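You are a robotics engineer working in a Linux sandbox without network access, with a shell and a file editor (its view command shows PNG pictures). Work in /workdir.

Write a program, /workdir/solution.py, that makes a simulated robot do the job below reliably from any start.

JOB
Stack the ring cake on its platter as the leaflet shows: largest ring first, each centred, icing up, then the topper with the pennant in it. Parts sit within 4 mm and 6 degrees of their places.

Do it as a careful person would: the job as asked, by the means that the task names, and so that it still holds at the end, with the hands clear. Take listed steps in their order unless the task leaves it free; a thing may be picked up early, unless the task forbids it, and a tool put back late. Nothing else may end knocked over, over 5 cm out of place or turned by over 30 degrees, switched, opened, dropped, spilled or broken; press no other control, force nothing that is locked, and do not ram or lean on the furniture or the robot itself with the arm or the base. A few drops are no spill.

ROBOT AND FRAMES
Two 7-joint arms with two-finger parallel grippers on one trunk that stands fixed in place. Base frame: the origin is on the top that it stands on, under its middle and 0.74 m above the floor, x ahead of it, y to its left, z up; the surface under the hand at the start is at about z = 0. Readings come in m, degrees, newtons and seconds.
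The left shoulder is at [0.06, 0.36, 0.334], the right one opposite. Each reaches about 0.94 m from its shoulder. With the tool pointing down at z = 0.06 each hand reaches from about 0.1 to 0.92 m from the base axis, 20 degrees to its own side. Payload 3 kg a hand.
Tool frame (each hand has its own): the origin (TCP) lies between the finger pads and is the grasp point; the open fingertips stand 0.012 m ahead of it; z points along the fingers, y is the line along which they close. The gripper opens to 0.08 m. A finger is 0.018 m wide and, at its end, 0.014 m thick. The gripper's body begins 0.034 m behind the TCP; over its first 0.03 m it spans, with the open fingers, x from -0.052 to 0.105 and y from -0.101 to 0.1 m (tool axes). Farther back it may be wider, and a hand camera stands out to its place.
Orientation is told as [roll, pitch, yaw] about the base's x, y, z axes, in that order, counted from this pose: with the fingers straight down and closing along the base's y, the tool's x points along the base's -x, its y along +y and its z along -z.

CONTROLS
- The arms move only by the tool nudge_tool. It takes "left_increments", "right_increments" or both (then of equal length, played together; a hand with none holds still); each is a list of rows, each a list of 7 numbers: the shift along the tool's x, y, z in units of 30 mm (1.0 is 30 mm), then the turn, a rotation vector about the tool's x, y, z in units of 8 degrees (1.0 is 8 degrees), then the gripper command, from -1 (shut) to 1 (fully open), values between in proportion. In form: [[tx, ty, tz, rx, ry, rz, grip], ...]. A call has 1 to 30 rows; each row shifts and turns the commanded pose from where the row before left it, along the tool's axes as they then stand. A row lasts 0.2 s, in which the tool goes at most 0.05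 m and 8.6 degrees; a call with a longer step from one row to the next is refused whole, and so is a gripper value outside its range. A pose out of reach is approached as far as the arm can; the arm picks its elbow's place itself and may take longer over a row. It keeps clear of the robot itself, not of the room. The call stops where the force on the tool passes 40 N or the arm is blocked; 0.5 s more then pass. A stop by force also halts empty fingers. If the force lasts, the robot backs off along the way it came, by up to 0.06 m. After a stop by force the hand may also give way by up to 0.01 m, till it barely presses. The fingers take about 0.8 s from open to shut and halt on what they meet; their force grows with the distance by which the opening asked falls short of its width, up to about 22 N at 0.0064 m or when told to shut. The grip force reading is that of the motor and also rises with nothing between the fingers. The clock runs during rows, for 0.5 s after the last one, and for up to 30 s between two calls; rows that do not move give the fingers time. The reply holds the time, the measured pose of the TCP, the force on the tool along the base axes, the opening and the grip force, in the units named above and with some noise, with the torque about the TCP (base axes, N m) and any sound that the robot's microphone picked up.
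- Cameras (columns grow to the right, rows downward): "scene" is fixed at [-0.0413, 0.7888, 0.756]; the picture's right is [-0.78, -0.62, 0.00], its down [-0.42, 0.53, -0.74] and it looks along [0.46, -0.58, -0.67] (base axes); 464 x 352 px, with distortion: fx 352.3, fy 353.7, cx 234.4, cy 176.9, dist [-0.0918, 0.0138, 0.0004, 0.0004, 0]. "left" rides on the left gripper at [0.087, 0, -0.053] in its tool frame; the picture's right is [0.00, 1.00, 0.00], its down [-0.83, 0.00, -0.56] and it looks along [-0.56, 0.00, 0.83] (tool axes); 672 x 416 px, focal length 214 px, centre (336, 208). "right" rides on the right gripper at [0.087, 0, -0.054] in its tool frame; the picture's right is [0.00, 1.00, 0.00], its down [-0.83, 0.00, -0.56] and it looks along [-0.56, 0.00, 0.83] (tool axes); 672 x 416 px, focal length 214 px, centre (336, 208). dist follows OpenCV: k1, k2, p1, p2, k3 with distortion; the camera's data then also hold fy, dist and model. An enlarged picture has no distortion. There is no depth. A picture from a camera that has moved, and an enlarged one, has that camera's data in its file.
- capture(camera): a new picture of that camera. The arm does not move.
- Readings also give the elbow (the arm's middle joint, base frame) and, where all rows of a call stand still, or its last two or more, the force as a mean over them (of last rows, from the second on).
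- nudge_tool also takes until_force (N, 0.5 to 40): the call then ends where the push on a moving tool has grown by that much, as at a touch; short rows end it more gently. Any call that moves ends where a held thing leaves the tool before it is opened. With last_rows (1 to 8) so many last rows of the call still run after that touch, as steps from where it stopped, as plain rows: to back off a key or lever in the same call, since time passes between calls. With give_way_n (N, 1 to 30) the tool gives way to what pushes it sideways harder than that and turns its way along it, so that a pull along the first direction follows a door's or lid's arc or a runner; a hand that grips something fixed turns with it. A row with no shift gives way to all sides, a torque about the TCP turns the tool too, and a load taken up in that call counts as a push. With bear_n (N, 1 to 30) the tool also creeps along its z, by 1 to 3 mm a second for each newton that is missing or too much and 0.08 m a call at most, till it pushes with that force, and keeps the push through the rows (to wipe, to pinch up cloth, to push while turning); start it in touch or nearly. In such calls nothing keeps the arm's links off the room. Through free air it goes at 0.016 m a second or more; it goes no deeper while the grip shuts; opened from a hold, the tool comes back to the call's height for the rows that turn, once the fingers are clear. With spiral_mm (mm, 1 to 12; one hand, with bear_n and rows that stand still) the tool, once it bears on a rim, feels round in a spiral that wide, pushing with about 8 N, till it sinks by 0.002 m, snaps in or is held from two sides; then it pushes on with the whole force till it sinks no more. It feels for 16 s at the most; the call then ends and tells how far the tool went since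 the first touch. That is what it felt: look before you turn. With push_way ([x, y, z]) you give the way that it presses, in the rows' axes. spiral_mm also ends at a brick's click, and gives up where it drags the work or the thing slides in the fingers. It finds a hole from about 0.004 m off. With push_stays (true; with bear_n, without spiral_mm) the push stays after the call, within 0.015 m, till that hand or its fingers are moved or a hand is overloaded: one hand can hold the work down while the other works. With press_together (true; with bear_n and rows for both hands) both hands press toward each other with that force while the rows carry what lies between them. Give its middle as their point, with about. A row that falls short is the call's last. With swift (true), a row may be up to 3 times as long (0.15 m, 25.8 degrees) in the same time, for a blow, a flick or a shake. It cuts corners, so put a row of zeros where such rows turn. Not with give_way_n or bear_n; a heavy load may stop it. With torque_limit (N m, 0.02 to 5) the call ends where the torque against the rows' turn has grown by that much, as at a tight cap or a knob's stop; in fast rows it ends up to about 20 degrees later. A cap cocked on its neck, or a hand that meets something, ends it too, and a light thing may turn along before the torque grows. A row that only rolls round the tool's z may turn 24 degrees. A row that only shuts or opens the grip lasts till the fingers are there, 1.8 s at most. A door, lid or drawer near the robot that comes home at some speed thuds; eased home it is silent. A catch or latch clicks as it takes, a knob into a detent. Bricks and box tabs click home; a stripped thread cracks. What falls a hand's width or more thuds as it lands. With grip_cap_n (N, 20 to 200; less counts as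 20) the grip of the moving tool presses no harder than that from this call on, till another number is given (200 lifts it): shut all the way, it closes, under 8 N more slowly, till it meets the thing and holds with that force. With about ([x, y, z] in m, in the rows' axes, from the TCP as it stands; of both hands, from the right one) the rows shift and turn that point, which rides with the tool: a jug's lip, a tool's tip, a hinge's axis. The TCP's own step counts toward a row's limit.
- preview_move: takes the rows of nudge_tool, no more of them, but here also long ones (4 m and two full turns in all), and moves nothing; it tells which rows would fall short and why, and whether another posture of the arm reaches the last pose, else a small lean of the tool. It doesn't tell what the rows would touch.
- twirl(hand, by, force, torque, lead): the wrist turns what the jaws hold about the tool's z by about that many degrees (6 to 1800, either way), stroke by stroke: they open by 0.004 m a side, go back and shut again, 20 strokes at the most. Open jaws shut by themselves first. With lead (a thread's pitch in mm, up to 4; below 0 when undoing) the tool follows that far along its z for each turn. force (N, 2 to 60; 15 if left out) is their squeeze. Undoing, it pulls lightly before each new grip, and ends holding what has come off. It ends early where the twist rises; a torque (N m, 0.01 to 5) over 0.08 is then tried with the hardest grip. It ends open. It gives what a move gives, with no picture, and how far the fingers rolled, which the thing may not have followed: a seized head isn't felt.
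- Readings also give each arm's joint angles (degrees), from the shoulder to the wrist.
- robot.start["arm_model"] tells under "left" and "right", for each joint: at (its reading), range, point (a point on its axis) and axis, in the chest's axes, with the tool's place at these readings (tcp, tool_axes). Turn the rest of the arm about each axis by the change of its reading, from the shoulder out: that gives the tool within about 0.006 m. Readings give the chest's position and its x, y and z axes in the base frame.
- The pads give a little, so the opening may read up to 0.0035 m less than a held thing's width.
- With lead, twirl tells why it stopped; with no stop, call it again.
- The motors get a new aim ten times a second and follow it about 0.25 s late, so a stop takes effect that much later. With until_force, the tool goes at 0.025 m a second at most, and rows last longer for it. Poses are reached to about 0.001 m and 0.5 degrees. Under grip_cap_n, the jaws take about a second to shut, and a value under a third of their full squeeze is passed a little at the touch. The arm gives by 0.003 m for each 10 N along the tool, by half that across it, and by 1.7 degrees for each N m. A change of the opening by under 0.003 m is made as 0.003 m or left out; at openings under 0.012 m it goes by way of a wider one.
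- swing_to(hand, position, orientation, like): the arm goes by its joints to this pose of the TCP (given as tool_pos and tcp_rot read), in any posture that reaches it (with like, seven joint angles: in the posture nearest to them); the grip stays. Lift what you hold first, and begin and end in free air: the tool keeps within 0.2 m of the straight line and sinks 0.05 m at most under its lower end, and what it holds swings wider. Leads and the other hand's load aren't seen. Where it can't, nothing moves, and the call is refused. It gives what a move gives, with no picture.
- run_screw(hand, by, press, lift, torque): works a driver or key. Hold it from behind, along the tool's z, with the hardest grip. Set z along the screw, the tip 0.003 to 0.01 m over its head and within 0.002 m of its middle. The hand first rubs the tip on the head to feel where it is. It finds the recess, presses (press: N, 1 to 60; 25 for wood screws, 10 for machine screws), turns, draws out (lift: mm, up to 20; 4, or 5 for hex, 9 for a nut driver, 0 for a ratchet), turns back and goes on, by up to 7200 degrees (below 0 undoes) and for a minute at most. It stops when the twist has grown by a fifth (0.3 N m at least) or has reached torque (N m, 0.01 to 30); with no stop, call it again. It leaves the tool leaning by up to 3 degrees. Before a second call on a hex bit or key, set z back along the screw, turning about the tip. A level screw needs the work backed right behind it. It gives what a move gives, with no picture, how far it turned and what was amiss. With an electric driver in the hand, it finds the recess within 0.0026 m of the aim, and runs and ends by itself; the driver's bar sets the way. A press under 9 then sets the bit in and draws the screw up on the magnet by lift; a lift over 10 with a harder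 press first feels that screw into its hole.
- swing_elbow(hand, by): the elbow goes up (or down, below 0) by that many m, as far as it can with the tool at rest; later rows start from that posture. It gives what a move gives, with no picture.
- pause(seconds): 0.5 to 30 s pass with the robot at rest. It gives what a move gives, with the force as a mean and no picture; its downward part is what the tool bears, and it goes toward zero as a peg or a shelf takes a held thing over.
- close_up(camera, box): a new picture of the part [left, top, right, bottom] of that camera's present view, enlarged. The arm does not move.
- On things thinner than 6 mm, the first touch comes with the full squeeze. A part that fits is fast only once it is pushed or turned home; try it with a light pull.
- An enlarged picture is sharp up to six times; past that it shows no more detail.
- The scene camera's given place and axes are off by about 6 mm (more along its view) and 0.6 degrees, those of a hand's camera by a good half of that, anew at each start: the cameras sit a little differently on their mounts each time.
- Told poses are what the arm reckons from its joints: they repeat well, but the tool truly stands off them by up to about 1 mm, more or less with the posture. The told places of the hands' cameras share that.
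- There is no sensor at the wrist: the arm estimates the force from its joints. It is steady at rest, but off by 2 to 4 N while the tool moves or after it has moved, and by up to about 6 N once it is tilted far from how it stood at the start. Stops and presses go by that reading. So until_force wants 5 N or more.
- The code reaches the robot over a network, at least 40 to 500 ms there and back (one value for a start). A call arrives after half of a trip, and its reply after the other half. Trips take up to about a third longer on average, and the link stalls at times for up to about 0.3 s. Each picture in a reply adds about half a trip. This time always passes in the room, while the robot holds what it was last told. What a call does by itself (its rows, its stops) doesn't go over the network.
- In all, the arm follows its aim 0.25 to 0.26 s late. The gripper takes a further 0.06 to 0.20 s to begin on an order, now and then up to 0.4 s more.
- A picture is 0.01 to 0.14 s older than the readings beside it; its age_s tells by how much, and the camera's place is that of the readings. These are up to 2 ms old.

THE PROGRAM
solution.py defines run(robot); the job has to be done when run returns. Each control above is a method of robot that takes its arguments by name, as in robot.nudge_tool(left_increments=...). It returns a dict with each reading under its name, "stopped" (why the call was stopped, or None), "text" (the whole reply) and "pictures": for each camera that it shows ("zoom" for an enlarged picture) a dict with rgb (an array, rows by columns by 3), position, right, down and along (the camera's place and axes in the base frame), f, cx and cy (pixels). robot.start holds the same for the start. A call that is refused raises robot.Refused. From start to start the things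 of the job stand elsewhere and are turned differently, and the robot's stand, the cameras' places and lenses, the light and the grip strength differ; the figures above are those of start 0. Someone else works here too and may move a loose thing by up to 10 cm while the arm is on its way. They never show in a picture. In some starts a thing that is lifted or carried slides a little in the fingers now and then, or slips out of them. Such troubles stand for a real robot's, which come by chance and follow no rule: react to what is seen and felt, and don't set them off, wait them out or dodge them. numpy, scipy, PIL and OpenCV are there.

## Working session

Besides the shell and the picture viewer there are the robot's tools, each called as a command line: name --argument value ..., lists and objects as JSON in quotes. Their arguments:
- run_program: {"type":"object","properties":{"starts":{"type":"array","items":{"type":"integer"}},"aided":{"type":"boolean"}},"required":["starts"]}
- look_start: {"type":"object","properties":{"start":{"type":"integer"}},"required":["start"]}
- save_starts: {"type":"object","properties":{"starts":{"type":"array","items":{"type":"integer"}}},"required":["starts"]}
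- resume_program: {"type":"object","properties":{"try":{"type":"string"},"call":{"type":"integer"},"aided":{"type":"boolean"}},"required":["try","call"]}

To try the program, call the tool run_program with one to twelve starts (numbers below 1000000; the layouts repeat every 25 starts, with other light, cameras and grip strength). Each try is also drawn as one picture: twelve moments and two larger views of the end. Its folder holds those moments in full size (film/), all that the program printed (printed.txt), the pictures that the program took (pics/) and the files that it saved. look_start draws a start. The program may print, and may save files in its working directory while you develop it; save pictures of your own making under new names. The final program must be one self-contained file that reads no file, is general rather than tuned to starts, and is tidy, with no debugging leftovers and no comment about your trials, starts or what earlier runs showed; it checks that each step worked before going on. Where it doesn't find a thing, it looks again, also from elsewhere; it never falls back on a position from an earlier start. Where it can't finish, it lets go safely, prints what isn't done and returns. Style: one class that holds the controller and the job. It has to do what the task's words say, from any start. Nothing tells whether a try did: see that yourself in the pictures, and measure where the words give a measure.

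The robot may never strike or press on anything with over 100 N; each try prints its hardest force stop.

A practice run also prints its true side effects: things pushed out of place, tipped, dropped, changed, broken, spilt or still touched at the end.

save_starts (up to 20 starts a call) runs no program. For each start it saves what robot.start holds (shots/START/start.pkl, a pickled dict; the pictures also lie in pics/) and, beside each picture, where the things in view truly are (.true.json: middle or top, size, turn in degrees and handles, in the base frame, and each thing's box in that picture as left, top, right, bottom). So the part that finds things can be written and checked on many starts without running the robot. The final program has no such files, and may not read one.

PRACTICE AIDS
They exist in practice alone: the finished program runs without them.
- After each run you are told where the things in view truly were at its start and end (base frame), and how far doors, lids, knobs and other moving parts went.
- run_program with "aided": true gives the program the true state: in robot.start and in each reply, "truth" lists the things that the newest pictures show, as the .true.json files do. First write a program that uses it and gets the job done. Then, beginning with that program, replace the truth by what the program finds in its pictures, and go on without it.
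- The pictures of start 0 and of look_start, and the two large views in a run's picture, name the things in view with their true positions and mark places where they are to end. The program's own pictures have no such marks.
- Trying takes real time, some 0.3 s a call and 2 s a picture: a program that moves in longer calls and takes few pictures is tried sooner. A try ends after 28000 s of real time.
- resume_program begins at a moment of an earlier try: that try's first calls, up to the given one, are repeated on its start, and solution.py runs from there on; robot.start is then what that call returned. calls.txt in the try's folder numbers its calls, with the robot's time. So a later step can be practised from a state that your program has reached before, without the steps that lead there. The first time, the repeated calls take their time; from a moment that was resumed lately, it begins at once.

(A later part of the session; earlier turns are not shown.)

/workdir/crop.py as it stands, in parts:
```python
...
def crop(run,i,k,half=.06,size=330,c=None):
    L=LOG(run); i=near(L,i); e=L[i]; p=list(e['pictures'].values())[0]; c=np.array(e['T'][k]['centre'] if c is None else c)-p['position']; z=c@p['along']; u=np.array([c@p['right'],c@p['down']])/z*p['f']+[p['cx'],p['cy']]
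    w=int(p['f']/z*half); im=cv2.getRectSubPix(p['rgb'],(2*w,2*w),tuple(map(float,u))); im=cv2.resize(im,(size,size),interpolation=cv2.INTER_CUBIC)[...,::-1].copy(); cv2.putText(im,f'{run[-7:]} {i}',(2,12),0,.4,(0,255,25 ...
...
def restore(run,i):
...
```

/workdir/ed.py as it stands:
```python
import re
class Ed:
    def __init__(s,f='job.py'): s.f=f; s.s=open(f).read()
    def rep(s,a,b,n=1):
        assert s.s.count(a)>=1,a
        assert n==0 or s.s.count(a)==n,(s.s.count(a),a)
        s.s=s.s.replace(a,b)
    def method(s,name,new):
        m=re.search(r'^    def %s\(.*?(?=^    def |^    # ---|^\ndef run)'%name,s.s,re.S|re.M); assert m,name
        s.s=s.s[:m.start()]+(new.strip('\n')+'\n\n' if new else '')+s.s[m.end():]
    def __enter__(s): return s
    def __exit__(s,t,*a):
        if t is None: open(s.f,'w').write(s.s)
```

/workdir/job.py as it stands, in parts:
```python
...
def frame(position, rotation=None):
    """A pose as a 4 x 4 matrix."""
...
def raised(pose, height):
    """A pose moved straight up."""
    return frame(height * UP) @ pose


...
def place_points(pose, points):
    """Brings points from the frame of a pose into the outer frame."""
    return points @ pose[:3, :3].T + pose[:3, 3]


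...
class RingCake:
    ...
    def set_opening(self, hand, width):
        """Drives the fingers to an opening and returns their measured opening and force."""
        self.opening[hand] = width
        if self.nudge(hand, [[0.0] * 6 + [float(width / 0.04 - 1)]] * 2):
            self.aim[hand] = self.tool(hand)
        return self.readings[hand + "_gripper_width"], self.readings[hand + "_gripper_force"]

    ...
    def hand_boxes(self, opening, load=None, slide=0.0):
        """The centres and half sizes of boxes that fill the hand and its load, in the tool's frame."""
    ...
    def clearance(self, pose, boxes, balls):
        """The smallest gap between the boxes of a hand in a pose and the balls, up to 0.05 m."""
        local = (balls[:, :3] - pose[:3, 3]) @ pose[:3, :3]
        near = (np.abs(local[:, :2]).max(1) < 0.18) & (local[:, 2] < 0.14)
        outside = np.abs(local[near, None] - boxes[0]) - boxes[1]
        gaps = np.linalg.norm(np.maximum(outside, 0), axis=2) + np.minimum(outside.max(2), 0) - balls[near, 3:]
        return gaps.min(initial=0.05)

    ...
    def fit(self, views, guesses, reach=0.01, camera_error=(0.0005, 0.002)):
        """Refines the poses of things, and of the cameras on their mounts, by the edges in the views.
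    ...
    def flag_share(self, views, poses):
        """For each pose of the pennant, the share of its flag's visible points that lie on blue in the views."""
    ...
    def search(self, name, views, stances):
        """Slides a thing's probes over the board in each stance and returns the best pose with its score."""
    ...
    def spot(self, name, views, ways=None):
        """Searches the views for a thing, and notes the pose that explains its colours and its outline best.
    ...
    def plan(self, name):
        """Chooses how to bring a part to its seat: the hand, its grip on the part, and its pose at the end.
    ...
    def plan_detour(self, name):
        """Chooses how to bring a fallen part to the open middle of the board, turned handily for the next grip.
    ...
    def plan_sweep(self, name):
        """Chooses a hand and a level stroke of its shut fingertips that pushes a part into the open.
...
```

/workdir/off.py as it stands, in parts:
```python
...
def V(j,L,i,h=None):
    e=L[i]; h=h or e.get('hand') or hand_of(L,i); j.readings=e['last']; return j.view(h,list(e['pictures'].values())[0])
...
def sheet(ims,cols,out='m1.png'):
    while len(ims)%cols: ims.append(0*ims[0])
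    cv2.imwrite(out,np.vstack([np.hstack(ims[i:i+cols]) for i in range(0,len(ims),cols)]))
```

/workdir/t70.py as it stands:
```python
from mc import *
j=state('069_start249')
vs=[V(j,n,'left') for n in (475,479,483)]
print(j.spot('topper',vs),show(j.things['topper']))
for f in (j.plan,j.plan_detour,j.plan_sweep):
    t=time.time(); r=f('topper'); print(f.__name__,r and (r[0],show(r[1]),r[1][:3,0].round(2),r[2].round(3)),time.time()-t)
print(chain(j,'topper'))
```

```bash
cd /workdir && cat > e3.py <<'EOF'
from ed import Ed
with Ed() as e:
    e.rep("(force > 0.35 and width > 0.004)","(force > 0.35 and width > 0.002)")
    e.rep("return self.set_opening(hand, hold)[0] > hold + 0.003","return self.set_opening(hand, hold)[0] > hold + 0.0024")
    e.rep("raised(grasp, -0.004)], 0.0015) - 0.008","raised(grasp, -0.004)], 0.0015) - 0.006")
    e.rep('''        if name == "pennant":  # standing, lying on the board, lying along the platter's rim
            ways = [(-0.001, 0, [0], 30), (0.003, 89, [0, 180], 6), (0.023, 89, [35, 145], 6)]
''','''        if name == "pennant":  # standing, lying on the board, along the platter's rim, leaning with either end up
            ways = [(-0.001, 0, [0], 30), (0.003, 89, [0, 180], 6), (0.023, 89, [35, 145], 6),
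                    (0.001, 50, [0, 180], 10), (0.06, 133, [0, 180], 10)]
''')
EOF
python e3.py; cat crop.py | head -40; cat > t73.py <<'EOF'
import crop,time,sys
from job import *
from rp import show
run=sys.argv[1]; ids=[int(x) for x in sys.argv[2:]]
L,j,v=crop.restore(run,ids[-1]-1)
print([ (i,L[i]['m'],L[i]['tag']) for i in range(ids[0]-1,ids[-1]+1) if L[i]['pictures'] and L[i]['m']=='capture'])
EOF
python t73.py 073_start248 599 612
```

```text
from off import *
def crop(run,i,k,half=.06,size=330,c=None):
    L=LOG(run); i=near(L,i); e=L[i]; p=list(e['pictures'].values())[0]; c=np.array(e['T'][k]['centre'] if c is None else c)-p['position']; z=c@p['along']; u=np.array([c@p['right'],c@p['down']])/z*p['f']+[p['cx'],p['cy']]
    w=int(p['f']/z*half); im=cv2.getRectSubPix(p['rgb'],(2*w,2*w),tuple(map(float,u))); im=cv2.resize(im,(size,size),interpolation=cv2.INTER_CUBIC)[...,::-1].copy(); cv2.putText(im,f'{run[-7:]} {i}',(2,12),0,.4,(0,255,255)); return im
def near(L,i):
    while 'state' not in L[i]: i-=1
    return i
_c={}
def LOG(run):
    if run not in _c: _c[run]=pickle.load(open(f'runs/{run}/log.pkl','rb'))
    return _c[run]
def restore(run,i):
    L=LOG(run); k=int(run.split('start')[1]); j=RingCake(SimpleNamespace(start=pickle.load(open(f'shots/{k%25}/start.pkl','rb'))))
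    i=near(L,i); st=L[i]['state']
    for a in('things','held','mount','opening'): setattr(j,a,dict(st[a]))
    j.stack=list(st['stack']); j.board=st['board']; j.fixtures=st['fixtures']; j.working=set(st['working'])
    g=j.ground(0); j.area=np.all(np.abs(g[..., :2] - j.board.mean(0)) < np.ptp(j.board, axis=0) / 2 + 0.02, axis=2)
    b=(j.board,j.area,j.fixtures); j.find_board([V(j,L,n) for n in [n for n,x in enumerate(L) if x['tag'].startswith('survey') and 'state' in x][:2]]); j.board,j.area,j.fixtures=b
    v=V(j,L,i); j.aim={h:j.tool(h) for h in HANDS}
    return L,j,v
if __name__=='__main__':
    sheet([crop('031_start19',403,'pennant',.08),crop('031_start21',327,'pennant',.08),crop('031_start21',335,'pennant',.08),crop('031_start16',221,70,.1),crop('031_start20',310,'topper',.05),crop('031_start21',327,'pennant',.08,c=[.508,.089,.009])],3)
[(599, 'capture', 'see_seated pennant'), (603, 'capture', 'find pennant'), (607, 'capture', 'find pennant'), (611, 'capture', 'find pennant')]
```

```bash
cd /workdir && cat > t73.py <<'EOF'
import crop,time,sys,off
from job import *
show=lambda T:(T[:3,3].round(4).tolist(),T[:3,2].round(2).tolist())
run=sys.argv[1]; ids=[int(x) for x in sys.argv[2:]]
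L,j,v=crop.restore(run,ids[-1]); vs=[off.V(j,L,i) for i in ids]
off.sheet([crop.crop(run,i,'pennant',.08) for i in ids],3)
for views in (vs[:1],vs):
    for stances in j.stances('pennant'):
        t=time.time(); pose,score=j.search('pennant',views,stances)
        poses,share,_=j.fit(views,{'pennant':(pose,(.005,.004,.2))},.004); P=poses['pennant']
        print('%.2f'%score,show(P),'%.2f'%share['pennant'],j.flag_share(views,[P]).round(2),'%.1f'%(time.time()-t))
    print(j.spot('pennant',views),show(j.things['pennant']),place_points(j.things['pennant'],np.array([0,-.0185,.0425])),L[ids[0]]['T']['pennant'])
print(j.plan('pennant')); r=j.plan_detour('pennant'); print(r and (r[0],show(j.things['pennant']@r[1]))); 
if not r: print(j.plan_sweep('pennant'))
EOF
python t73.py 073_start248 603 607 611; grep -n "def sheet" -A4 off.py
```

```text
0.65 ([0.3369, 0.1652, 0.0039], [0.1, -0.09, 0.99]) 0.82 [0.1] 0.2
0.61 ([0.5253, 0.3523, 0.0101], [0.03, -1.0, -0.02]) 0.55 [0.] 0.9
0.60 ([0.5143, 0.3189, 0.0287], [0.01, -1.0, -0.02]) 0.44 [0.01] 1.1
0.65 ([0.5282, 0.3131, 0.0068], [-0.33, -0.78, 0.54]) 0.38 [0.] 0.8
0.63 ([0.3153, 0.1917, 0.0653], [0.41, -0.56, -0.72]) 0.48 [0.26] 0.8
True ([0.3377, 0.1675, 0.004], [0.0, 0.0, 1.0]) [0.34690515 0.18348071 0.0465    ] {'name': 'cake pennant', 'centre': [0.345, 0.183, 0.032], 'size': [0.046, 0.009, 0.084], 'yaw': 58.0, 'tilt': 138, 'foot_top_z': [-0.011, 0.075]}
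0.73 ([0.3499, 0.1416, 0.0039], [-0.26, 0.58, 0.77]) 0.55 [0.] 0.7
0.74 ([0.3039, 0.2149, -0.0016], [0.53, -0.84, 0.14]) 0.60 [0.56] 2.8
0.77 ([0.5148, 0.1697, 0.0309], [-0.11, 0.98, 0.19]) 0.51 [0.03] 3.1
0.77 ([0.5274, 0.1843, 0.0083], [-0.26, 0.83, 0.49]) 0.44 [0.02] 2.5
0.78 ([0.3664, 0.1216, 0.0646], [-0.42, 0.62, -0.66]) 0.24 [0.41] 2.6
True ([0.3039, 0.2149, -0.0016], [0.53, -0.84, 0.14]) [0.33910004 0.1890272  0.01387406] {'name': 'cake pennant', 'centre': [0.345, 0.183, 0.032], 'size': [0.046, 0.009, 0.084], 'yaw': 58.0, 'tilt': 138, 'foot_top_z': [-0.011, 0.075]}
None
None
None
29:def sheet(ims,cols,out='m1.png'):
30-    while len(ims)%cols: ims.append(0*ims[0])
31-    cv2.imwrite(out,np.vstack([np.hstack(ims[i:i+cols]) for i in range(0,len(ims),cols)]))
```

View /workdir/m1.png

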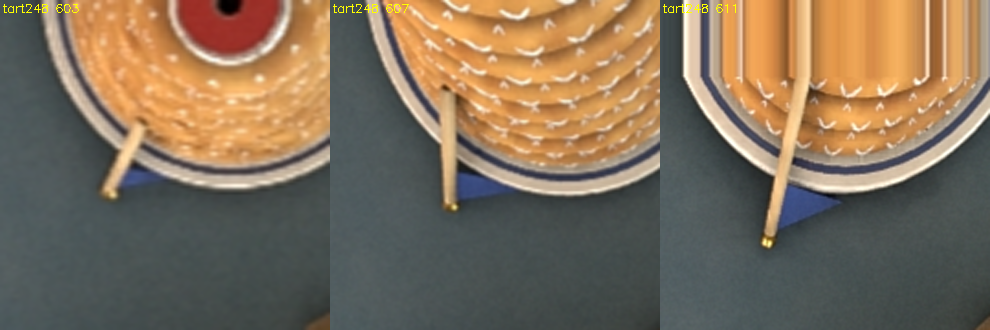

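```bash
cd /workdir && cat > e4.py <<'EOF'
from ed import Ed
with Ed() as e:
    e.rep('''        if name == "pennant":  # standing, lying on the board, along the platter's rim, leaning with either end up
            ways = [(-0.001, 0, [0], 30), (0.003, 89, [0, 180], 6), (0.023, 89, [35, 145], 6),
                    (0.001, 50, [0, 180], 10), (0.06, 133, [0, 180], 10)]
''','''        if name == "pennant":  # standing, lying on the board, lying along the platter's rim
            ways = [(-0.001, 0, [0], 30), (0.003, 89, [0, 180], 6), (0.023, 89, [35, 145], 6)]
''')
    e.rep("sorted(np.arange(-0.024, 0.025, 0.004), key=abs)","sorted(np.arange(-0.04, 0.041, 0.004), key=abs)")
    e.rep('''                pushed = self.hand_boxes(0, (name, np.linalg.inv(frame(0.004 * way) @ start) @ pose))
''','''                touch = frame(0.004 * way) @ start
                pushed = self.hand_boxes(0, (name, np.linalg.inv(touch) @ pose))
                leaning = min(0, self.clearance(touch, pushed, others))
''')
    e.rep("self.clearance(end, pushed, others) + 0.002,","self.clearance(end, pushed, others) - leaning + 0.002,")
EOF
python e4.py; awk 'length>120' job.py; python t73.py 073_start248 603 607 611 | tail -4; python t70.py
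```

```text
       [-2.75637356e-01,  1.38777878e-17, -9.61261696e-01,
         1.90158766e-02],
       [ 0.00000000e+00,  0.00000000e+00,  0.00000000e+00,
         1.00000000e+00]]), array([-0.05142301, -0.06128356,  0.        ]))
True ([0.48, 0.3001, 0.0252], [-0.03, 0.95, -0.32])
plan None 0.036078453063964844
plan_detour None 0.3309361934661865
plan_sweep ('left', ([0.4481, 0.2725, 0.019], [-0.27, 0.05, -0.96]), array([-0.95,  0.17,  0.28]), array([0.014, 0.079, 0.   ])) 13.31594729423523
sD
```

```bash
cd /workdir && python -m pyflakes job.py 2>&1 | head; python -c "import job" && cp job.py job_v11.py && cp job.py solution.py && diff job_v11a.py job.py
```

```text
python3.13: No module named pyflakes
270c270
<             if (force > 0.35 and width > 0.004) or (not pinching and self.opening[hand] - width > 0.0006):
---
>             if (force > 0.35 and width > 0.002) or (not pinching and self.opening[hand] - width > 0.0006):
947c947
<             heights, back, period, pitches = (0.044, 0.028, 0.012), 0.01, 180, (0, -6, 6)
---
>             heights, back, period, pitches = (0.042, 0.028, 0.012), 0.01, 180, (0, -6, 6, -15, 15, -24, 24)
954c954,955
<             if ease <= 0 or self.wide_enough(name, grip) > 0.08:
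---
>             askew = 0 if inverted else (yaw / period + 0.5) % 1 - 0.5
>             if ease <= 0 or self.wide_enough(name, grip) > 0.08 or (name == "pennant" and abs(askew * pitch) > 3):
958d958
<             askew = 0 if inverted else (yaw / period + 0.5) % 1 - 0.5
971,975c971,978
<     def openness(self, spot, balls):
<         """Rates the room that an open hand finds at a spot, turned any way: 1 with room to spare, below 0 if tight."""
<         boxes, poses = self.hand_boxes(0.04), [frame([*spot[:2], 0.02], facing(yaw)) for yaw in range(0, 360, 30)]
<         reached = [max(self.ease(hand, pose) for hand in HANDS) > 0 for pose in poses]
<         return np.mean([min(self.clearance(pose, boxes, balls) / 0.005, 1) for pose in poses]) + np.mean(reached) - 1
---
>     def openness(self, own, others):
>         """Rates the room round a part that fills the balls `own`, and that which an open hand finds over it."""
>         spot, boxes = own[:, :2].mean(0), self.hand_boxes(0.04)
>         poses = [frame([*spot, 0.02], facing(yaw)) for yaw in range(0, 360, 30)]
>         reached = np.mean([max(self.ease(hand, pose) for hand in HANDS) > 0 for pose in poses])
>         room = np.mean([min(self.clearance(pose, boxes, others) / 0.005, 1) for pose in poses])
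>         gaps = np.linalg.norm(own[:, None, :3] - others[:, :3], axis=2) - own[:, 3:] - others[:, 3]
>         return reached + room + gaps.min(initial=0.03) / 0.03
978c981,984
<         """Chooses a hand and a level stroke of its shut fingertips that pushes a part into the open."""
---
>         """Chooses a hand and a level stroke of its shut fingertips that pushes a part into the open.
> 
>         Fingers that lean with their tips ahead tend to ride up on the part, and are the last choice.
>         """
983c989
<         fingers, offsets = [part[4:] for part in boxes], sorted(np.arange(-0.024, 0.025, 0.004), key=abs)
---
>         fingers, offsets = [part[4:] for part in boxes], sorted(np.arange(-0.04, 0.041, 0.004), key=abs)
986c992
<             gains = {length: self.openness(middle + length * way, others) for length in np.arange(0.015, 0.08, 0.015)}
---
>             gains = {length: self.openness(own + [*length * way, 0], others) for length in np.arange(0.02, 0.09, 0.015)}
1001c1007,1009
<                 pushed = self.hand_boxes(0, (name, np.linalg.inv(frame(0.004 * way) @ start) @ pose))
---
>                 touch = frame(0.004 * way) @ start
>                 pushed = self.hand_boxes(0, (name, np.linalg.inv(touch) @ pose))
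>                 leaning = min(0, self.clearance(touch, pushed, others))
1004c1012
<                     if min(ease, self.ease(hand, end), self.clearance(end, pushed, others) + 0.002,
---
>                     if min(ease, self.ease(hand, end), self.clearance(end, pushed, others) - leaning + 0.002,
1007,1008c1015,1016
<                     score = gain + ease / 5 + 3 * length - 20 * abs(offset) - (abs(pitch) + abs(roll)) / 200
<                     score -= 0.6 * way @ pose[:3, 2] * (name == "pennant")
---
>                     score = gain + ease / 5 + 5 * length - 20 * abs(offset) - (abs(pitch) + abs(roll)) / 80
>                     score -= 4 * max(0, way @ rotation[:, 2]) + 0.6 * way @ pose[:3, 2] * (name == "pennant")
1035c1043
<             return self.set_opening(hand, hold)[0] > hold + 0.003
---
>             return self.set_opening(hand, hold)[0] > hold + 0.0024
1106,1107c1114,1117
<         if name == "pennant" and not upright(self.things[name]):
<             short = self.lower(hand, [raised(grasp, 0.004), raised(grasp, -0.004)], 0.0015) - 0.008
---
>         if name == "pennant" and not upright(self.things[name]):  # both fingertips have to reach the board
>             level = turn([np.arctan(-grasp[2, 1] / grasp[2, 2]), 0, 0])
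>             grasp = grasp @ frame(TIP_AHEAD * UP, level) @ frame(-TIP_AHEAD * UP)
>             short = self.lower(hand, [raised(grasp, 0.004), raised(grasp, -0.004)], 0.0015) - 0.006
```

run_program --starts '[258,259,260,261,262,263,264,265,266,267,268,269]'

```text
start 258: the program ran to its end; ended at 671 s after 431 calls; force stops 0; side effects: none; picture: runs/074_start258/film.png
truly, at the start (base frame, m): almond cake ring middle [0.44, -0.205, 0.012], turned -90.0 degrees; almond cake ring middle [0.445, -0.025, 0.012], turned -90.0 degrees; almond cake ring middle [0.458, 0.482, 0.012], turned 89.0 degrees; almond cake ring middle [0.285, 0.055, 0.012], turned -90.0 degrees; almond cake ring middle [0.31, 0.435, 0.012], turned -90.0 degrees; almond cake ring middle [0.295, -0.09, 0.012], turned -90.0 degrees; almond cake ring middle [0.281, -0.21, 0.012], turned 179.0 degrees; almond cake ring middle [0.47, 0.12, 0.012], turned -90.0 degrees; almond cake ring middle [0.465, 0.36, 0.012], turned -90.0 degrees; almond cake ring middle [0.33, 0.548, 0.012], turned -90.0 degrees; almond cake ring middle [0.44, -0.205, 0.012], turned -90.0 degrees; striped cake topper middle [0.485, 0.275, 0.029], turned -90.0 degrees; cake pennant middle [0.485, 0.19, 0.046], turned -90.0 degrees; ring cake leaflet middle [0.63, 0.145, 0.133], turned -90.0 degrees; cake platter middle [0.3, 0.25, 0.015], turned -90.0 degrees; pastry board middle [0.36, 0.145, 0.013], turned -90.0 degrees
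truly, at the end (base frame, m): almond cake ring middle [0.3, 0.251, 0.032], turned 10.0 degrees; almond cake ring middle [0.299, 0.25, 0.045], turned -66.0 degrees; almond cake ring middle [0.3, 0.25, 0.058], turned 39.0 degrees; almond cake ring middle [0.299, 0.249, 0.071], turned -96.0 degrees; almond cake ring middle [0.3, 0.25, 0.084], turned -141.0 degrees; almond cake ring middle [0.299, 0.25, 0.097], turned -66.0 degrees; almond cake ring middle [0.298, 0.251, 0.11], turned -169.0 degrees; almond cake ring middle [0.3, 0.251, 0.123], turned -64.0 degrees; almond cake ring middle [0.301, 0.25, 0.136], turned -109.0 degrees; almond cake ring middle [0.3, 0.25, 0.149], turned -154.0 degrees; almond cake ring middle [0.3, 0.25, 0.162], turned -78.0 degrees; striped cake topper middle [0.301, 0.25, 0.178], turned -90.0 degrees; cake pennant middle [0.301, 0.23, 0.215], turned -87.0 degrees
The cake is stacked, with topper and pennant.

start 259: the program ran to its end; ended at 643 s after 431 calls; force stops 0; side effects: none; picture: runs/074_start259/film.png
truly, at the start (base frame, m): almond cake ring middle [0.44, -0.255, 0.012], turned -90.0 degrees; almond cake ring middle [0.445, -0.075, 0.012], turned -90.0 degrees; almond cake ring middle [0.51, 0.436, 0.012], turned 178.0 degrees; almond cake ring middle [0.285, 0.005, 0.012], turned -90.0 degrees; almond cake ring middle [0.31, 0.385, 0.012], turned -90.0 degrees; almond cake ring middle [0.295, -0.14, 0.012], turned -90.0 degrees; almond cake ring middle [0.29, -0.275, 0.012], turned -90.0 degrees; almond cake ring middle [0.47, 0.07, 0.012], turned -90.0 degrees; almond cake ring middle [0.465, 0.31, 0.012], turned -90.0 degrees; almond cake ring middle [0.33, 0.498, 0.012], turned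 -90.0 degrees; almond cake ring middle [0.44, -0.255, 0.012], turned -90.0 degrees; striped cake topper middle [0.485, 0.225, 0.029], turned -90.0 degrees; cake pennant middle [0.485, 0.14, 0.046], turned -90.0 degrees; ring cake leaflet middle [0.63, 0.095, 0.133], turned -90.0 degrees; yellow t-shirt middle [0.356, -0.425, 0.045], its own corners (two of the hem, then the upper outer ends) [[0.354, -0.488, 0.007], [0.351, -0.436, 0.006], [0.452, -0.369, 0.006], [0.273, -0.474, 0.006]], the middle of its top edge [0.38, -0.372, 0.021], 16% lying open; cake platter middle [0.3, 0.2, 0.015], turned -90.0 degrees
truly, at the end (base frame, m): almond cake ring middle [0.3, 0.2, 0.032], turned -30.0 degrees; almond cake ring middle [0.301, 0.2, 0.045], turned -46.0 degrees; almond cake ring middle [0.299, 0.2, 0.058], turned 148.0 degrees; almond cake ring middle [0.3, 0.201, 0.071], turned -77.0 degrees; almond cake ring middle [0.3, 0.2, 0.084], turned -122.0 degrees; almond cake ring middle [0.3, 0.2, 0.097], turned -77.0 degrees; almond cake ring middle [0.3, 0.2, 0.11], turned -61.0 degrees; almond cake ring middle [0.3, 0.2, 0.123], turned -76.0 degrees; almond cake ring middle [0.3, 0.2, 0.136], turned -122.0 degrees; almond cake ring middle [0.3, 0.2, 0.149], turned -138.0 degrees; almond cake ring middle [0.301, 0.199, 0.162], turned -34.0 degrees; striped cake topper middle [0.302, 0.2, 0.178], turned -82.0 degrees; cake pennant middle [0.302, 0.18, 0.215], turned -87.0 degrees
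The cake is stacked, with topper and pennant.

start 260: the program ran to its end; ended at 660 s after 456 calls; force stops 0; side effects: none; picture: runs/074_start260/film.png
truly, at the start (base frame, m): almond cake ring middle [0.44, -0.205, 0.012], turned -90.0 degrees; almond cake ring middle [0.445, -0.025, 0.012], turned -90.0 degrees; almond cake ring middle [0.45, 0.495, 0.012], turned -90.0 degrees; almond cake ring middle [0.285, 0.055, 0.012], turned -90.0 degrees; almond cake ring middle [0.31, 0.435, 0.012], turned -90.0 degrees; almond cake ring middle [0.295, -0.09, 0.012], turned -90.0 degrees; almond cake ring middle [0.281, -0.207, 0.012], turned -75.0 degrees; almond cake ring middle [0.47, 0.12, 0.012], turned -90.0 degrees; almond cake ring middle [0.465, 0.36, 0.012], turned -90.0 degrees; almond cake ring middle [0.33, 0.548, 0.012], turned -90.0 degrees; almond cake ring middle [0.44, -0.205, 0.012], turned -90.0 degrees; striped cake topper middle [0.485, 0.275, 0.029], turned -90.0 degrees; cake pennant middle [0.485, 0.19, 0.046], turned -90.0 degrees; ring cake leaflet middle [0.63, 0.145, 0.133], turned -90.0 degrees; cake platter middle [0.3, 0.25, 0.015], turned -90.0 degrees; pastry board middle [0.36, 0.145, 0.013], turned -90.0 degrees
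truly, at the end (base frame, m): almond cake ring middle [0.3, 0.25, 0.032], turned 10.0 degrees; almond cake ring middle [0.3, 0.25, 0.045], turned -65.0 degrees; almond cake ring middle [0.3, 0.251, 0.058], turned -140.0 degrees; almond cake ring middle [0.3, 0.25, 0.071], turned -65.0 degrees; almond cake ring middle [0.3, 0.25, 0.084], turned -140.0 degrees; almond cake ring middle [0.301, 0.25, 0.097], turned -65.0 degrees; almond cake ring middle [0.301, 0.25, 0.11], turned -49.0 degrees; almond cake ring middle [0.3, 0.25, 0.123], turned -64.0 degrees; almond cake ring middle [0.3, 0.25, 0.136], turned -109.0 degrees; almond cake ring middle [0.3, 0.25, 0.149], turned -154.0 degrees; almond cake ring middle [0.3, 0.249, 0.162], turned -77.0 degrees; striped cake topper middle [0.3, 0.25, 0.178], turned -82.0 degrees; cake pennant middle [0.3, 0.229, 0.215], turned -88.0 degrees
The cake is stacked, with topper and pennant.

start 261: the program ran to its end; ended at 578 s after 436 calls; force stops 0; side effects: none; picture: runs/074_start261/film.png
truly, at the start (base frame, m): almond cake ring middle [0.44, -0.255, 0.012], turned -90.0 degrees; almond cake ring middle [0.445, -0.075, 0.012], turned -90.0 degrees; almond cake ring middle [0.45, 0.445, 0.012], turned -90.0 degrees; almond cake ring middle [0.285, 0.005, 0.012], turned -90.0 degrees; almond cake ring middle [0.31, 0.385, 0.012], turned -90.0 degrees; almond cake ring middle [0.295, -0.14, 0.012], turned -90.0 degrees; almond cake ring middle [0.29, -0.275, 0.012], turned -90.0 degrees; almond cake ring middle [0.47, 0.07, 0.012], turned -90.0 degrees; almond cake ring middle [0.465, 0.31, 0.012], turned -90.0 degrees; almond cake ring middle [0.33, 0.498, 0.012], turned -90.0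 degrees; almond cake ring middle [0.44, -0.255, 0.012], turned -90.0 degrees; striped cake topper middle [0.485, 0.225, 0.029], turned -90.0 degrees; cake pennant middle [0.485, 0.14, 0.046], turned -90.0 degrees; ring cake leaflet middle [0.63, 0.095, 0.133], turned -90.0 degrees; pastry board middle [0.36, 0.095, 0.013], turned -90.0 degrees; cake platter middle [0.3, 0.2, 0.015], turned -90.0 degrees
truly, at the end (base frame, m): almond cake ring middle [0.299, 0.2, 0.032], turned -30.0 degrees; almond cake ring middle [0.3, 0.2, 0.045], turned -46.0 degrees; almond cake ring middle [0.299, 0.2, 0.058], turned -121.0 degrees; almond cake ring middle [0.301, 0.2, 0.071], turned -76.0 degrees; almond cake ring middle [0.3, 0.2, 0.084], turned -120.0 degrees; almond cake ring middle [0.3, 0.201, 0.097], turned -75.0 degrees; almond cake ring middle [0.299, 0.201, 0.11], turned -61.0 degrees; almond cake ring middle [0.3, 0.201, 0.123], turned -76.0 degrees; almond cake ring middle [0.3, 0.2, 0.136], turned -121.0 degrees; almond cake ring middle [0.299, 0.2, 0.149], turned -136.0 degrees; almond cake ring middle [0.3, 0.2, 0.162], turned -62.0 degrees; striped cake topper middle [0.3, 0.2, 0.178], turned -90.0 degrees; cake pennant middle [0.3, 0.18, 0.215], turned -90.0 degrees
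The cake is stacked, with topper and pennant.

start 262: the program ran to its end; ended at 652 s after 485 calls; force stops 0; side effects: none; picture: runs/074_start262/film.png
truly, at the start (base frame, m): almond cake ring middle [0.44, -0.205, 0.012], turned -90.0 degrees; almond cake ring middle [0.445, -0.025, 0.012], turned -90.0 degrees; almond cake ring middle [0.45, 0.495, 0.012], turned -90.0 degrees; almond cake ring middle [0.285, 0.055, 0.012], turned -90.0 degrees; almond cake ring middle [0.31, 0.435, 0.012], turned -90.0 degrees; almond cake ring middle [0.295, -0.09, 0.012], turned -90.0 degrees; almond cake ring middle [0.29, -0.225, 0.012], turned -90.0 degrees; almond cake ring middle [0.47, 0.12, 0.012], turned -90.0 degrees; almond cake ring middle [0.465, 0.36, 0.012], turned -90.0 degrees; almond cake ring middle [0.311, 0.574, 0.012], turned 35.0 degrees; almond cake ring middle [0.44, -0.205, 0.012], turned -90.0 degrees; striped cake topper middle [0.485, 0.275, 0.029], turned -90.0 degrees; cake pennant middle [0.485, 0.19, 0.046], turned -90.0 degrees; ring cake leaflet middle [0.63, 0.145, 0.133], turned -90.0 degrees; cake platter middle [0.3, 0.25, 0.015], turned -90.0 degrees; pastry board middle [0.36, 0.145, 0.013], turned -90.0 degrees
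truly, at the end (base frame, m): almond cake ring middle [0.3, 0.249, 0.032], turned 10.0 degrees; almond cake ring middle [0.3, 0.25, 0.045], turned -65.0 degrees; almond cake ring middle [0.3, 0.251, 0.058], turned -140.0 degrees; almond cake ring middle [0.3, 0.249, 0.071], turned -65.0 degrees; almond cake ring middle [0.3, 0.25, 0.084], turned -140.0 degrees; almond cake ring middle [0.3, 0.25, 0.097], turned -65.0 degrees; almond cake ring middle [0.3, 0.25, 0.11], turned -80.0 degrees; almond cake ring middle [0.3, 0.25, 0.123], turned -65.0 degrees; almond cake ring middle [0.3, 0.251, 0.136], turned -110.0 degrees; almond cake ring middle [0.299, 0.251, 0.149], turned -35.0 degrees; almond cake ring middle [0.3, 0.25, 0.162], turned -79.0 degrees; striped cake topper middle [0.301, 0.25, 0.178], turned -83.0 degrees; cake pennant middle [0.3, 0.229, 0.215], turned -89.0 degrees
The cake is stacked, with topper and pennant.

start 263: the program ran to its end; ended at 609 s after 440 calls; force stops 0; side effects: none; picture: runs/074_start263/film.png
truly, at the start (base frame, m): almond cake ring middle [0.44, -0.205, 0.012], turned -90.0 degrees; almond cake ring middle [0.445, -0.025, 0.012], turned -90.0 degrees; almond cake ring middle [0.45, 0.495, 0.012], turned -90.0 degrees; almond cake ring middle [0.285, 0.055, 0.012], turned -90.0 degrees; almond cake ring middle [0.31, 0.435, 0.012], turned -90.0 degrees; almond cake ring middle [0.295, -0.09, 0.012], turned -90.0 degrees; almond cake ring middle [0.29, -0.225, 0.012], turned -90.0 degrees; almond cake ring middle [0.47, 0.12, 0.012], turned -90.0 degrees; almond cake ring middle [0.465, 0.36, 0.012], turned -90.0 degrees; almond cake ring middle [0.324, 0.582, 0.012], turned -152.0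 degrees; almond cake ring middle [0.44, -0.205, 0.012], turned -90.0 degrees; striped cake topper middle [0.485, 0.275, 0.029], turned -90.0 degrees; cake pennant middle [0.485, 0.19, 0.046], turned -90.0 degrees; ring cake leaflet middle [0.63, 0.145, 0.133], turned -90.0 degrees; pastry board middle [0.36, 0.145, 0.013], turned -90.0 degrees; cake platter middle [0.3, 0.25, 0.015], turned -90.0 degrees
truly, at the end (base frame, m): almond cake ring middle [0.3, 0.249, 0.032], turned 10.0 degrees; almond cake ring middle [0.3, 0.249, 0.045], turned -65.0 degrees; almond cake ring middle [0.3, 0.251, 0.058], turned -140.0 degrees; almond cake ring middle [0.3, 0.25, 0.071], turned -95.0 degrees; almond cake ring middle [0.3, 0.25, 0.084], turned -140.0 degrees; almond cake ring middle [0.3, 0.25, 0.097], turned -64.0 degrees; almond cake ring middle [0.3, 0.249, 0.11], turned -78.0 degrees; almond cake ring middle [0.3, 0.25, 0.123], turned -62.0 degrees; almond cake ring middle [0.3, 0.25, 0.136], turned -108.0 degrees; almond cake ring middle [0.3, 0.251, 0.149], turned 147.0 degrees; almond cake ring middle [0.3, 0.249, 0.162], turned -75.0 degrees; striped cake topper middle [0.3, 0.249, 0.178], turned -82.0 degrees; cake pennant middle [0.3, 0.229, 0.215], turned -88.0 degrees
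The cake is stacked, with topper and pennant.

start 264: the program ran to its end; ended at 789 s after 475 calls; force stops 0; side effects: none; picture: runs/074_start264/film.png
truly, at the start (base frame, m): almond cake ring middle [0.44, -0.205, 0.012], turned -90.0 degrees; almond cake ring middle [0.445, -0.025, 0.012], turned -90.0 degrees; almond cake ring middle [0.483, 0.487, 0.012], turned -97.0 degrees; almond cake ring middle [0.285, 0.055, 0.012], turned -90.0 degrees; almond cake ring middle [0.31, 0.435, 0.012], turned -90.0 degrees; almond cake ring middle [0.295, -0.09, 0.012], turned -90.0 degrees; almond cake ring middle [0.29, -0.225, 0.012], turned -90.0 degrees; almond cake ring middle [0.47, 0.12, 0.012], turned -90.0 degrees; almond cake ring middle [0.465, 0.36, 0.012], turned -90.0 degrees; almond cake ring middle [0.33, 0.548, 0.012], turned -90.0 degrees; almond cake ring middle [0.44, -0.205, 0.012], turned -90.0 degrees; striped cake topper middle [0.485, 0.275, 0.029], turned -90.0 degrees; cake pennant middle [0.485, 0.19, 0.046], turned -90.0 degrees; ring cake leaflet middle [0.634, 0.15, 0.133], turned -90.0 degrees; cake platter middle [0.3, 0.25, 0.015], turned -90.0 degrees; pastry board middle [0.36, 0.145, 0.013], turned -90.0 degrees
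truly, at the end (base frame, m): almond cake ring middle [0.3, 0.249, 0.032], turned 10.0 degrees; almond cake ring middle [0.299, 0.25, 0.045], turned -65.0 degrees; almond cake ring middle [0.3, 0.25, 0.058], turned -140.0 degrees; almond cake ring middle [0.299, 0.25, 0.071], turned -95.0 degrees; almond cake ring middle [0.3, 0.249, 0.084], turned -140.0 degrees; almond cake ring middle [0.299, 0.249, 0.097], turned -66.0 degrees; almond cake ring middle [0.299, 0.25, 0.11], turned -80.0 degrees; almond cake ring middle [0.299, 0.25, 0.123], turned -66.0 degrees; almond cake ring middle [0.3, 0.25, 0.136], turned -112.0 degrees; almond cake ring middle [0.3, 0.25, 0.149], turned -158.0 degrees; almond cake ring middle [0.299, 0.25, 0.162], turned -82.0 degrees; striped cake topper middle [0.299, 0.251, 0.178], turned -83.0 degrees; cake pennant middle [0.3, 0.231, 0.216], turned -89.0 degrees
The cake is stacked, with topper and pennant.

start 265: the program ran to its end; ended at 641 s after 431 calls; force stops 0; side effects: none; picture: runs/074_start265/film.png
truly, at the start (base frame, m): almond cake ring middle [0.44, -0.255, 0.012], turned -90.0 degrees; almond cake ring middle [0.445, -0.075, 0.012], turned -90.0 degrees; almond cake ring middle [0.45, 0.445, 0.012], turned -90.0 degrees; almond cake ring middle [0.285, 0.005, 0.012], turned -90.0 degrees; almond cake ring middle [0.31, 0.385, 0.012], turned -90.0 degrees; almond cake ring middle [0.295, -0.14, 0.012], turned -90.0 degrees; almond cake ring middle [0.284, -0.264, 0.012], turned -111.0 degrees; almond cake ring middle [0.47, 0.07, 0.012], turned -90.0 degrees; almond cake ring middle [0.465, 0.31, 0.012], turned -90.0 degrees; almond cake ring middle [0.331, 0.525, 0.012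], turned -61.0 degrees; almond cake ring middle [0.44, -0.255, 0.012], turned -90.0 degrees; striped cake topper middle [0.485, 0.225, 0.029], turned -90.0 degrees; cake pennant middle [0.485, 0.14, 0.046], turned -90.0 degrees; ring cake leaflet middle [0.63, 0.095, 0.133], turned -90.0 degrees; cake platter middle [0.3, 0.2, 0.015], turned -90.0 degrees; pastry board middle [0.36, 0.095, 0.013], turned -90.0 degrees
truly, at the end (base frame, m): almond cake ring middle [0.299, 0.2, 0.032], turned -30.0 degrees; almond cake ring middle [0.3, 0.201, 0.045], turned -46.0 degrees; almond cake ring middle [0.3, 0.2, 0.058], turned -121.0 degrees; almond cake ring middle [0.3, 0.2, 0.071], turned -76.0 degrees; almond cake ring middle [0.3, 0.199, 0.084], turned -121.0 degrees; almond cake ring middle [0.299, 0.2, 0.097], turned -75.0 degrees; almond cake ring middle [0.3, 0.201, 0.11], turned -90.0 degrees; almond cake ring middle [0.3, 0.2, 0.123], turned -75.0 degrees; almond cake ring middle [0.3, 0.199, 0.136], turned -121.0 degrees; almond cake ring middle [0.3, 0.199, 0.149], turned -138.0 degrees; almond cake ring middle [0.299, 0.201, 0.162], turned -33.0 degrees; striped cake topper middle [0.3, 0.201, 0.178], turned -82.0 degrees; cake pennant middle [0.301, 0.181, 0.215], turned -87.0 degrees
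The cake is stacked, with topper and pennant.

start 266: the program ran to its end; ended at 651 s after 436 calls; force stops 0; side effects: none; picture: runs/074_start266/film.png
truly, at the start (base frame, m): almond cake ring middle [0.44, -0.255, 0.012], turned -90.0 degrees; almond cake ring middle [0.445, -0.075, 0.012], turned -90.0 degrees; almond cake ring middle [0.45, 0.445, 0.012], turned -90.0 degrees; almond cake ring middle [0.285, 0.005, 0.012], turned -90.0 degrees; almond cake ring middle [0.31, 0.385, 0.012], turned -90.0 degrees; almond cake ring middle [0.295, -0.14, 0.012], turned -90.0 degrees; almond cake ring middle [0.29, -0.275, 0.012], turned -90.0 degrees; almond cake ring middle [0.47, 0.07, 0.012], turned -90.0 degrees; almond cake ring middle [0.449, 0.314, 0.012], turned -73.0 degrees; almond cake ring middle [0.33, 0.498, 0.012], turned -90.0 degrees; almond cake ring middle [0.44, -0.255, 0.012], turned -90.0 degrees; striped cake topper middle [0.485, 0.225, 0.029], turned -90.0 degrees; cake pennant middle [0.485, 0.14, 0.046], turned -90.0 degrees; ring cake leaflet middle [0.63, 0.095, 0.133], turned -90.0 degrees; cake platter middle [0.3, 0.2, 0.015], turned -90.0 degrees; pastry board middle [0.36, 0.095, 0.013], turned -90.0 degrees
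truly, at the end (base frame, m): almond cake ring middle [0.299, 0.2, 0.032], turned -30.0 degrees; almond cake ring middle [0.3, 0.2, 0.045], turned -45.0 degrees; almond cake ring middle [0.299, 0.2, 0.058], turned -120.0 degrees; almond cake ring middle [0.299, 0.2, 0.071], turned -75.0 degrees; almond cake ring middle [0.3, 0.199, 0.084], turned -120.0 degrees; almond cake ring middle [0.299, 0.2, 0.097], turned -75.0 degrees; almond cake ring middle [0.299, 0.2, 0.11], turned -59.0 degrees; almond cake ring middle [0.299, 0.201, 0.123], turned -75.0 degrees; almond cake ring middle [0.3, 0.2, 0.136], turned -89.0 degrees; almond cake ring middle [0.3, 0.199, 0.149], turned -132.0 degrees; almond cake ring middle [0.299, 0.2, 0.162], turned -57.0 degrees; striped cake topper middle [0.3, 0.2, 0.178], turned -88.0 degrees; cake pennant middle [0.301, 0.179, 0.215], turned -88.0 degrees
The cake is stacked, with topper and pennant.

start 267: the program ran to its end; ended at 691 s after 437 calls; force stops 0; side effects: none; picture: runs/074_start267/film.png
truly, at the start (base frame, m): almond cake ring middle [0.44, -0.255, 0.012], turned -90.0 degrees; almond cake ring middle [0.445, -0.075, 0.012], turned -90.0 degrees; almond cake ring middle [0.45, 0.445, 0.012], turned -90.0 degrees; almond cake ring middle [0.285, 0.005, 0.012], turned -90.0 degrees; almond cake ring middle [0.31, 0.385, 0.012], turned -90.0 degrees; almond cake ring middle [0.295, -0.14, 0.012], turned -90.0 degrees; almond cake ring middle [0.273, -0.285, 0.012], turned -170.0 degrees; almond cake ring middle [0.47, 0.07, 0.012], turned -90.0 degrees; almond cake ring middle [0.465, 0.31, 0.012], turned -90.0 degrees; almond cake ring middle [0.33, 0.498, 0.012], turned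 -90.0 degrees; almond cake ring middle [0.44, -0.255, 0.012], turned -90.0 degrees; striped cake topper middle [0.485, 0.225, 0.029], turned -90.0 degrees; cake pennant middle [0.485, 0.14, 0.046], turned -90.0 degrees; ring cake leaflet middle [0.63, 0.095, 0.133], turned -90.0 degrees; cake platter middle [0.3, 0.2, 0.015], turned -90.0 degrees; pastry board middle [0.36, 0.095, 0.013], turned -90.0 degrees
truly, at the end (base frame, m): almond cake ring middle [0.3, 0.199, 0.032], turned -29.0 degrees; almond cake ring middle [0.3, 0.199, 0.045], turned -45.0 degrees; almond cake ring middle [0.3, 0.201, 0.058], turned -150.0 degrees; almond cake ring middle [0.3, 0.2, 0.071], turned -75.0 degrees; almond cake ring middle [0.301, 0.2, 0.084], turned -120.0 degrees; almond cake ring middle [0.3, 0.2, 0.097], turned -75.0 degrees; almond cake ring middle [0.301, 0.2, 0.11], turned -150.0 degrees; almond cake ring middle [0.301, 0.2, 0.123], turned -76.0 degrees; almond cake ring middle [0.3, 0.2, 0.136], turned -123.0 degrees; almond cake ring middle [0.3, 0.201, 0.149], turned -139.0 degrees; almond cake ring middle [0.3, 0.198, 0.162], turned -35.0 degrees; striped cake topper middle [0.3, 0.199, 0.178], turned -88.0 degrees; cake pennant middle [0.3, 0.178, 0.215], turned -88.0 degrees
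The cake is stacked, with topper and pennant.

start 268: the program ran to its end; ended at 730 s after 446 calls; force stops 0; side effects: none; picture: runs/074_start268/film.png
truly, at the start (base frame, m): almond cake ring middle [0.44, -0.205, 0.012], turned -90.0 degrees; almond cake ring middle [0.445, -0.025, 0.012], turned -90.0 degrees; almond cake ring middle [0.45, 0.495, 0.012], turned -90.0 degrees; almond cake ring middle [0.285, 0.055, 0.012], turned -90.0 degrees; almond cake ring middle [0.31, 0.435, 0.012], turned -90.0 degrees; almond cake ring middle [0.295, -0.09, 0.012], turned -90.0 degrees; almond cake ring middle [0.29, -0.225, 0.012], turned -90.0 degrees; almond cake ring middle [0.47, 0.12, 0.012], turned -90.0 degrees; almond cake ring middle [0.465, 0.36, 0.012], turned -90.0 degrees; almond cake ring middle [0.33, 0.548, 0.012], turned -90.0 degrees; almond cake ring middle [0.44, -0.205, 0.012], turned -90.0 degrees; striped cake topper middle [0.485, 0.275, 0.029], turned -90.0 degrees; cake pennant middle [0.485, 0.19, 0.046], turned -90.0 degrees; ring cake leaflet middle [0.63, 0.145, 0.133], turned -90.0 degrees; cake platter middle [0.3, 0.25, 0.015], turned -90.0 degrees; pastry board middle [0.36, 0.145, 0.013], turned -90.0 degrees
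truly, at the end (base frame, m): almond cake ring middle [0.3, 0.251, 0.032], turned 10.0 degrees; almond cake ring middle [0.299, 0.25, 0.045], turned -65.0 degrees; almond cake ring middle [0.3, 0.25, 0.058], turned -140.0 degrees; almond cake ring middle [0.3, 0.249, 0.071], turned -95.0 degrees; almond cake ring middle [0.299, 0.249, 0.084], turned -140.0 degrees; almond cake ring middle [0.3, 0.25, 0.097], turned -65.0 degrees; almond cake ring middle [0.3, 0.251, 0.11], turned -79.0 degrees; almond cake ring middle [0.3, 0.251, 0.123], turned -65.0 degrees; almond cake ring middle [0.3, 0.249, 0.136], turned -111.0 degrees; almond cake ring middle [0.301, 0.249, 0.149], turned -157.0 degrees; almond cake ring middle [0.3, 0.25, 0.162], turned -75.0 degrees; striped cake topper middle [0.3, 0.25, 0.178], turned -88.0 degrees; cake pennant middle [0.301, 0.23, 0.215], turned -89.0 degrees
The cake is stacked, with topper and pennant.

start 269: the program ran to its end; ended at 640 s after 454 calls; force stops 0; side effects: none; picture: runs/074_start269/film.png
truly, at the start (base frame, m): almond cake ring middle [0.44, -0.205, 0.012], turned -90.0 degrees; almond cake ring middle [0.445, -0.025, 0.012], turned -90.0 degrees; almond cake ring middle [0.45, 0.495, 0.012], turned -90.0 degrees; almond cake ring middle [0.285, 0.055, 0.012], turned -90.0 degrees; almond cake ring middle [0.31, 0.435, 0.012], turned -90.0 degrees; almond cake ring middle [0.295, -0.09, 0.012], turned -90.0 degrees; almond cake ring middle [0.29, -0.225, 0.012], turned -90.0 degrees; almond cake ring middle [0.47, 0.12, 0.012], turned -90.0 degrees; almond cake ring middle [0.465, 0.36, 0.012], turned -90.0 degrees; almond cake ring middle [0.33, 0.548, 0.012], turned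 -90.0 degrees; almond cake ring middle [0.44, -0.205, 0.012], turned -90.0 degrees; striped cake topper middle [0.485, 0.275, 0.029], turned -90.0 degrees; cake pennant middle [0.485, 0.19, 0.046], turned -90.0 degrees; ring cake leaflet middle [0.63, 0.145, 0.133], turned -90.0 degrees; cake platter middle [0.3, 0.25, 0.015], turned -90.0 degrees; yellow t-shirt middle [0.356, -0.375, 0.045], its own corners (two of the hem, then the upper outer ends) [[0.354, -0.438, 0.007], [0.351, -0.386, 0.006], [0.452, -0.319, 0.006], [0.273, -0.424, 0.006]], the middle of its top edge [0.38, -0.322, 0.021], 16% lying open
truly, at the end (base frame, m): almond cake ring middle [0.301, 0.249, 0.032], turned 10.0 degrees; almond cake ring middle [0.3, 0.249, 0.045], turned -65.0 degrees; almond cake ring middle [0.3, 0.25, 0.058], turned -140.0 degrees; almond cake ring middle [0.301, 0.25, 0.071], turned -95.0 degrees; almond cake ring middle [0.299, 0.25, 0.084], turned -140.0 degrees; almond cake ring middle [0.3, 0.25, 0.097], turned -65.0 degrees; almond cake ring middle [0.3, 0.249, 0.11], turned -80.0 degrees; almond cake ring middle [0.3, 0.25, 0.123], turned -65.0 degrees; almond cake ring middle [0.3, 0.25, 0.136], turned -110.0 degrees; almond cake ring middle [0.3, 0.25, 0.149], turned -156.0 degrees; almond cake ring middle [0.3, 0.25, 0.162], turned -52.0 degrees; striped cake topper middle [0.301, 0.25, 0.178], turned -87.0 degrees; cake pennant middle [0.302, 0.23, 0.215], turned -87.0 degrees
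The cake is stacked, with topper and pennant.
```

```bash
cd /workdir; cat t48.py; python t48.py 074
```

```text
import glob,re,sys,os,numpy as np
# split each try into attempts by its pictures; list those that are out of the ordinary
for d in sorted(glob.glob('runs/%s_*'%sys.argv[1])):
    C=[l.split() for l in open(d+'/calls.txt')]; s=''.join({'nudge_tool':'n','swing_to':'s','capture':'c','close_up':'z','pause':'P'}[c[3]] for c in C)
    pics=sorted(f[:-4] for f in os.listdir(d+'/pics') if f.endswith('.png'))[3:]; idx=[i for i,x in enumerate(s) if x in 'cz']
    assert len(pics)==len(idx),(len(pics),len(idx))
    out=[]
    for m in re.finditer(r'n{1,2}cn*P+n*c?|c(?=n+sn+c(?!z)n+sn+cz)',s):
        k=max(j for j,i in enumerate(idx) if i<m.end()); out.append('%s@%ss:%s'%('PAUSE' if 'P' in m[0] else 'refind',C[m.start()][1].split('.')[0],pics[k]))
    print(d[5:],len(s),'zooms',s.count('z'),'pauses',s.count('P'),out)
074_start258 431 zooms 43 pauses 0 []
074_start259 431 zooms 43 pauses 0 []
074_start260 456 zooms 45 pauses 0 ['refind@208s:164_right']
074_start261 436 zooms 45 pauses 0 []
074_start262 485 zooms 47 pauses 0 ['refind@192s:162_right', 'refind@509s:427_right']
074_start263 440 zooms 43 pauses 0 []
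074_start264 474 zooms 47 pauses 0 []
074_start265 431 zooms 43 pauses 0 []
074_start266 436 zooms 43 pauses 0 []
074_start267 437 zooms 43 pauses 0 []
074_start268 446 zooms 45 pauses 0 []
074_start269 454 zooms 45 pauses 0 ['refind@463s:371_left']
```

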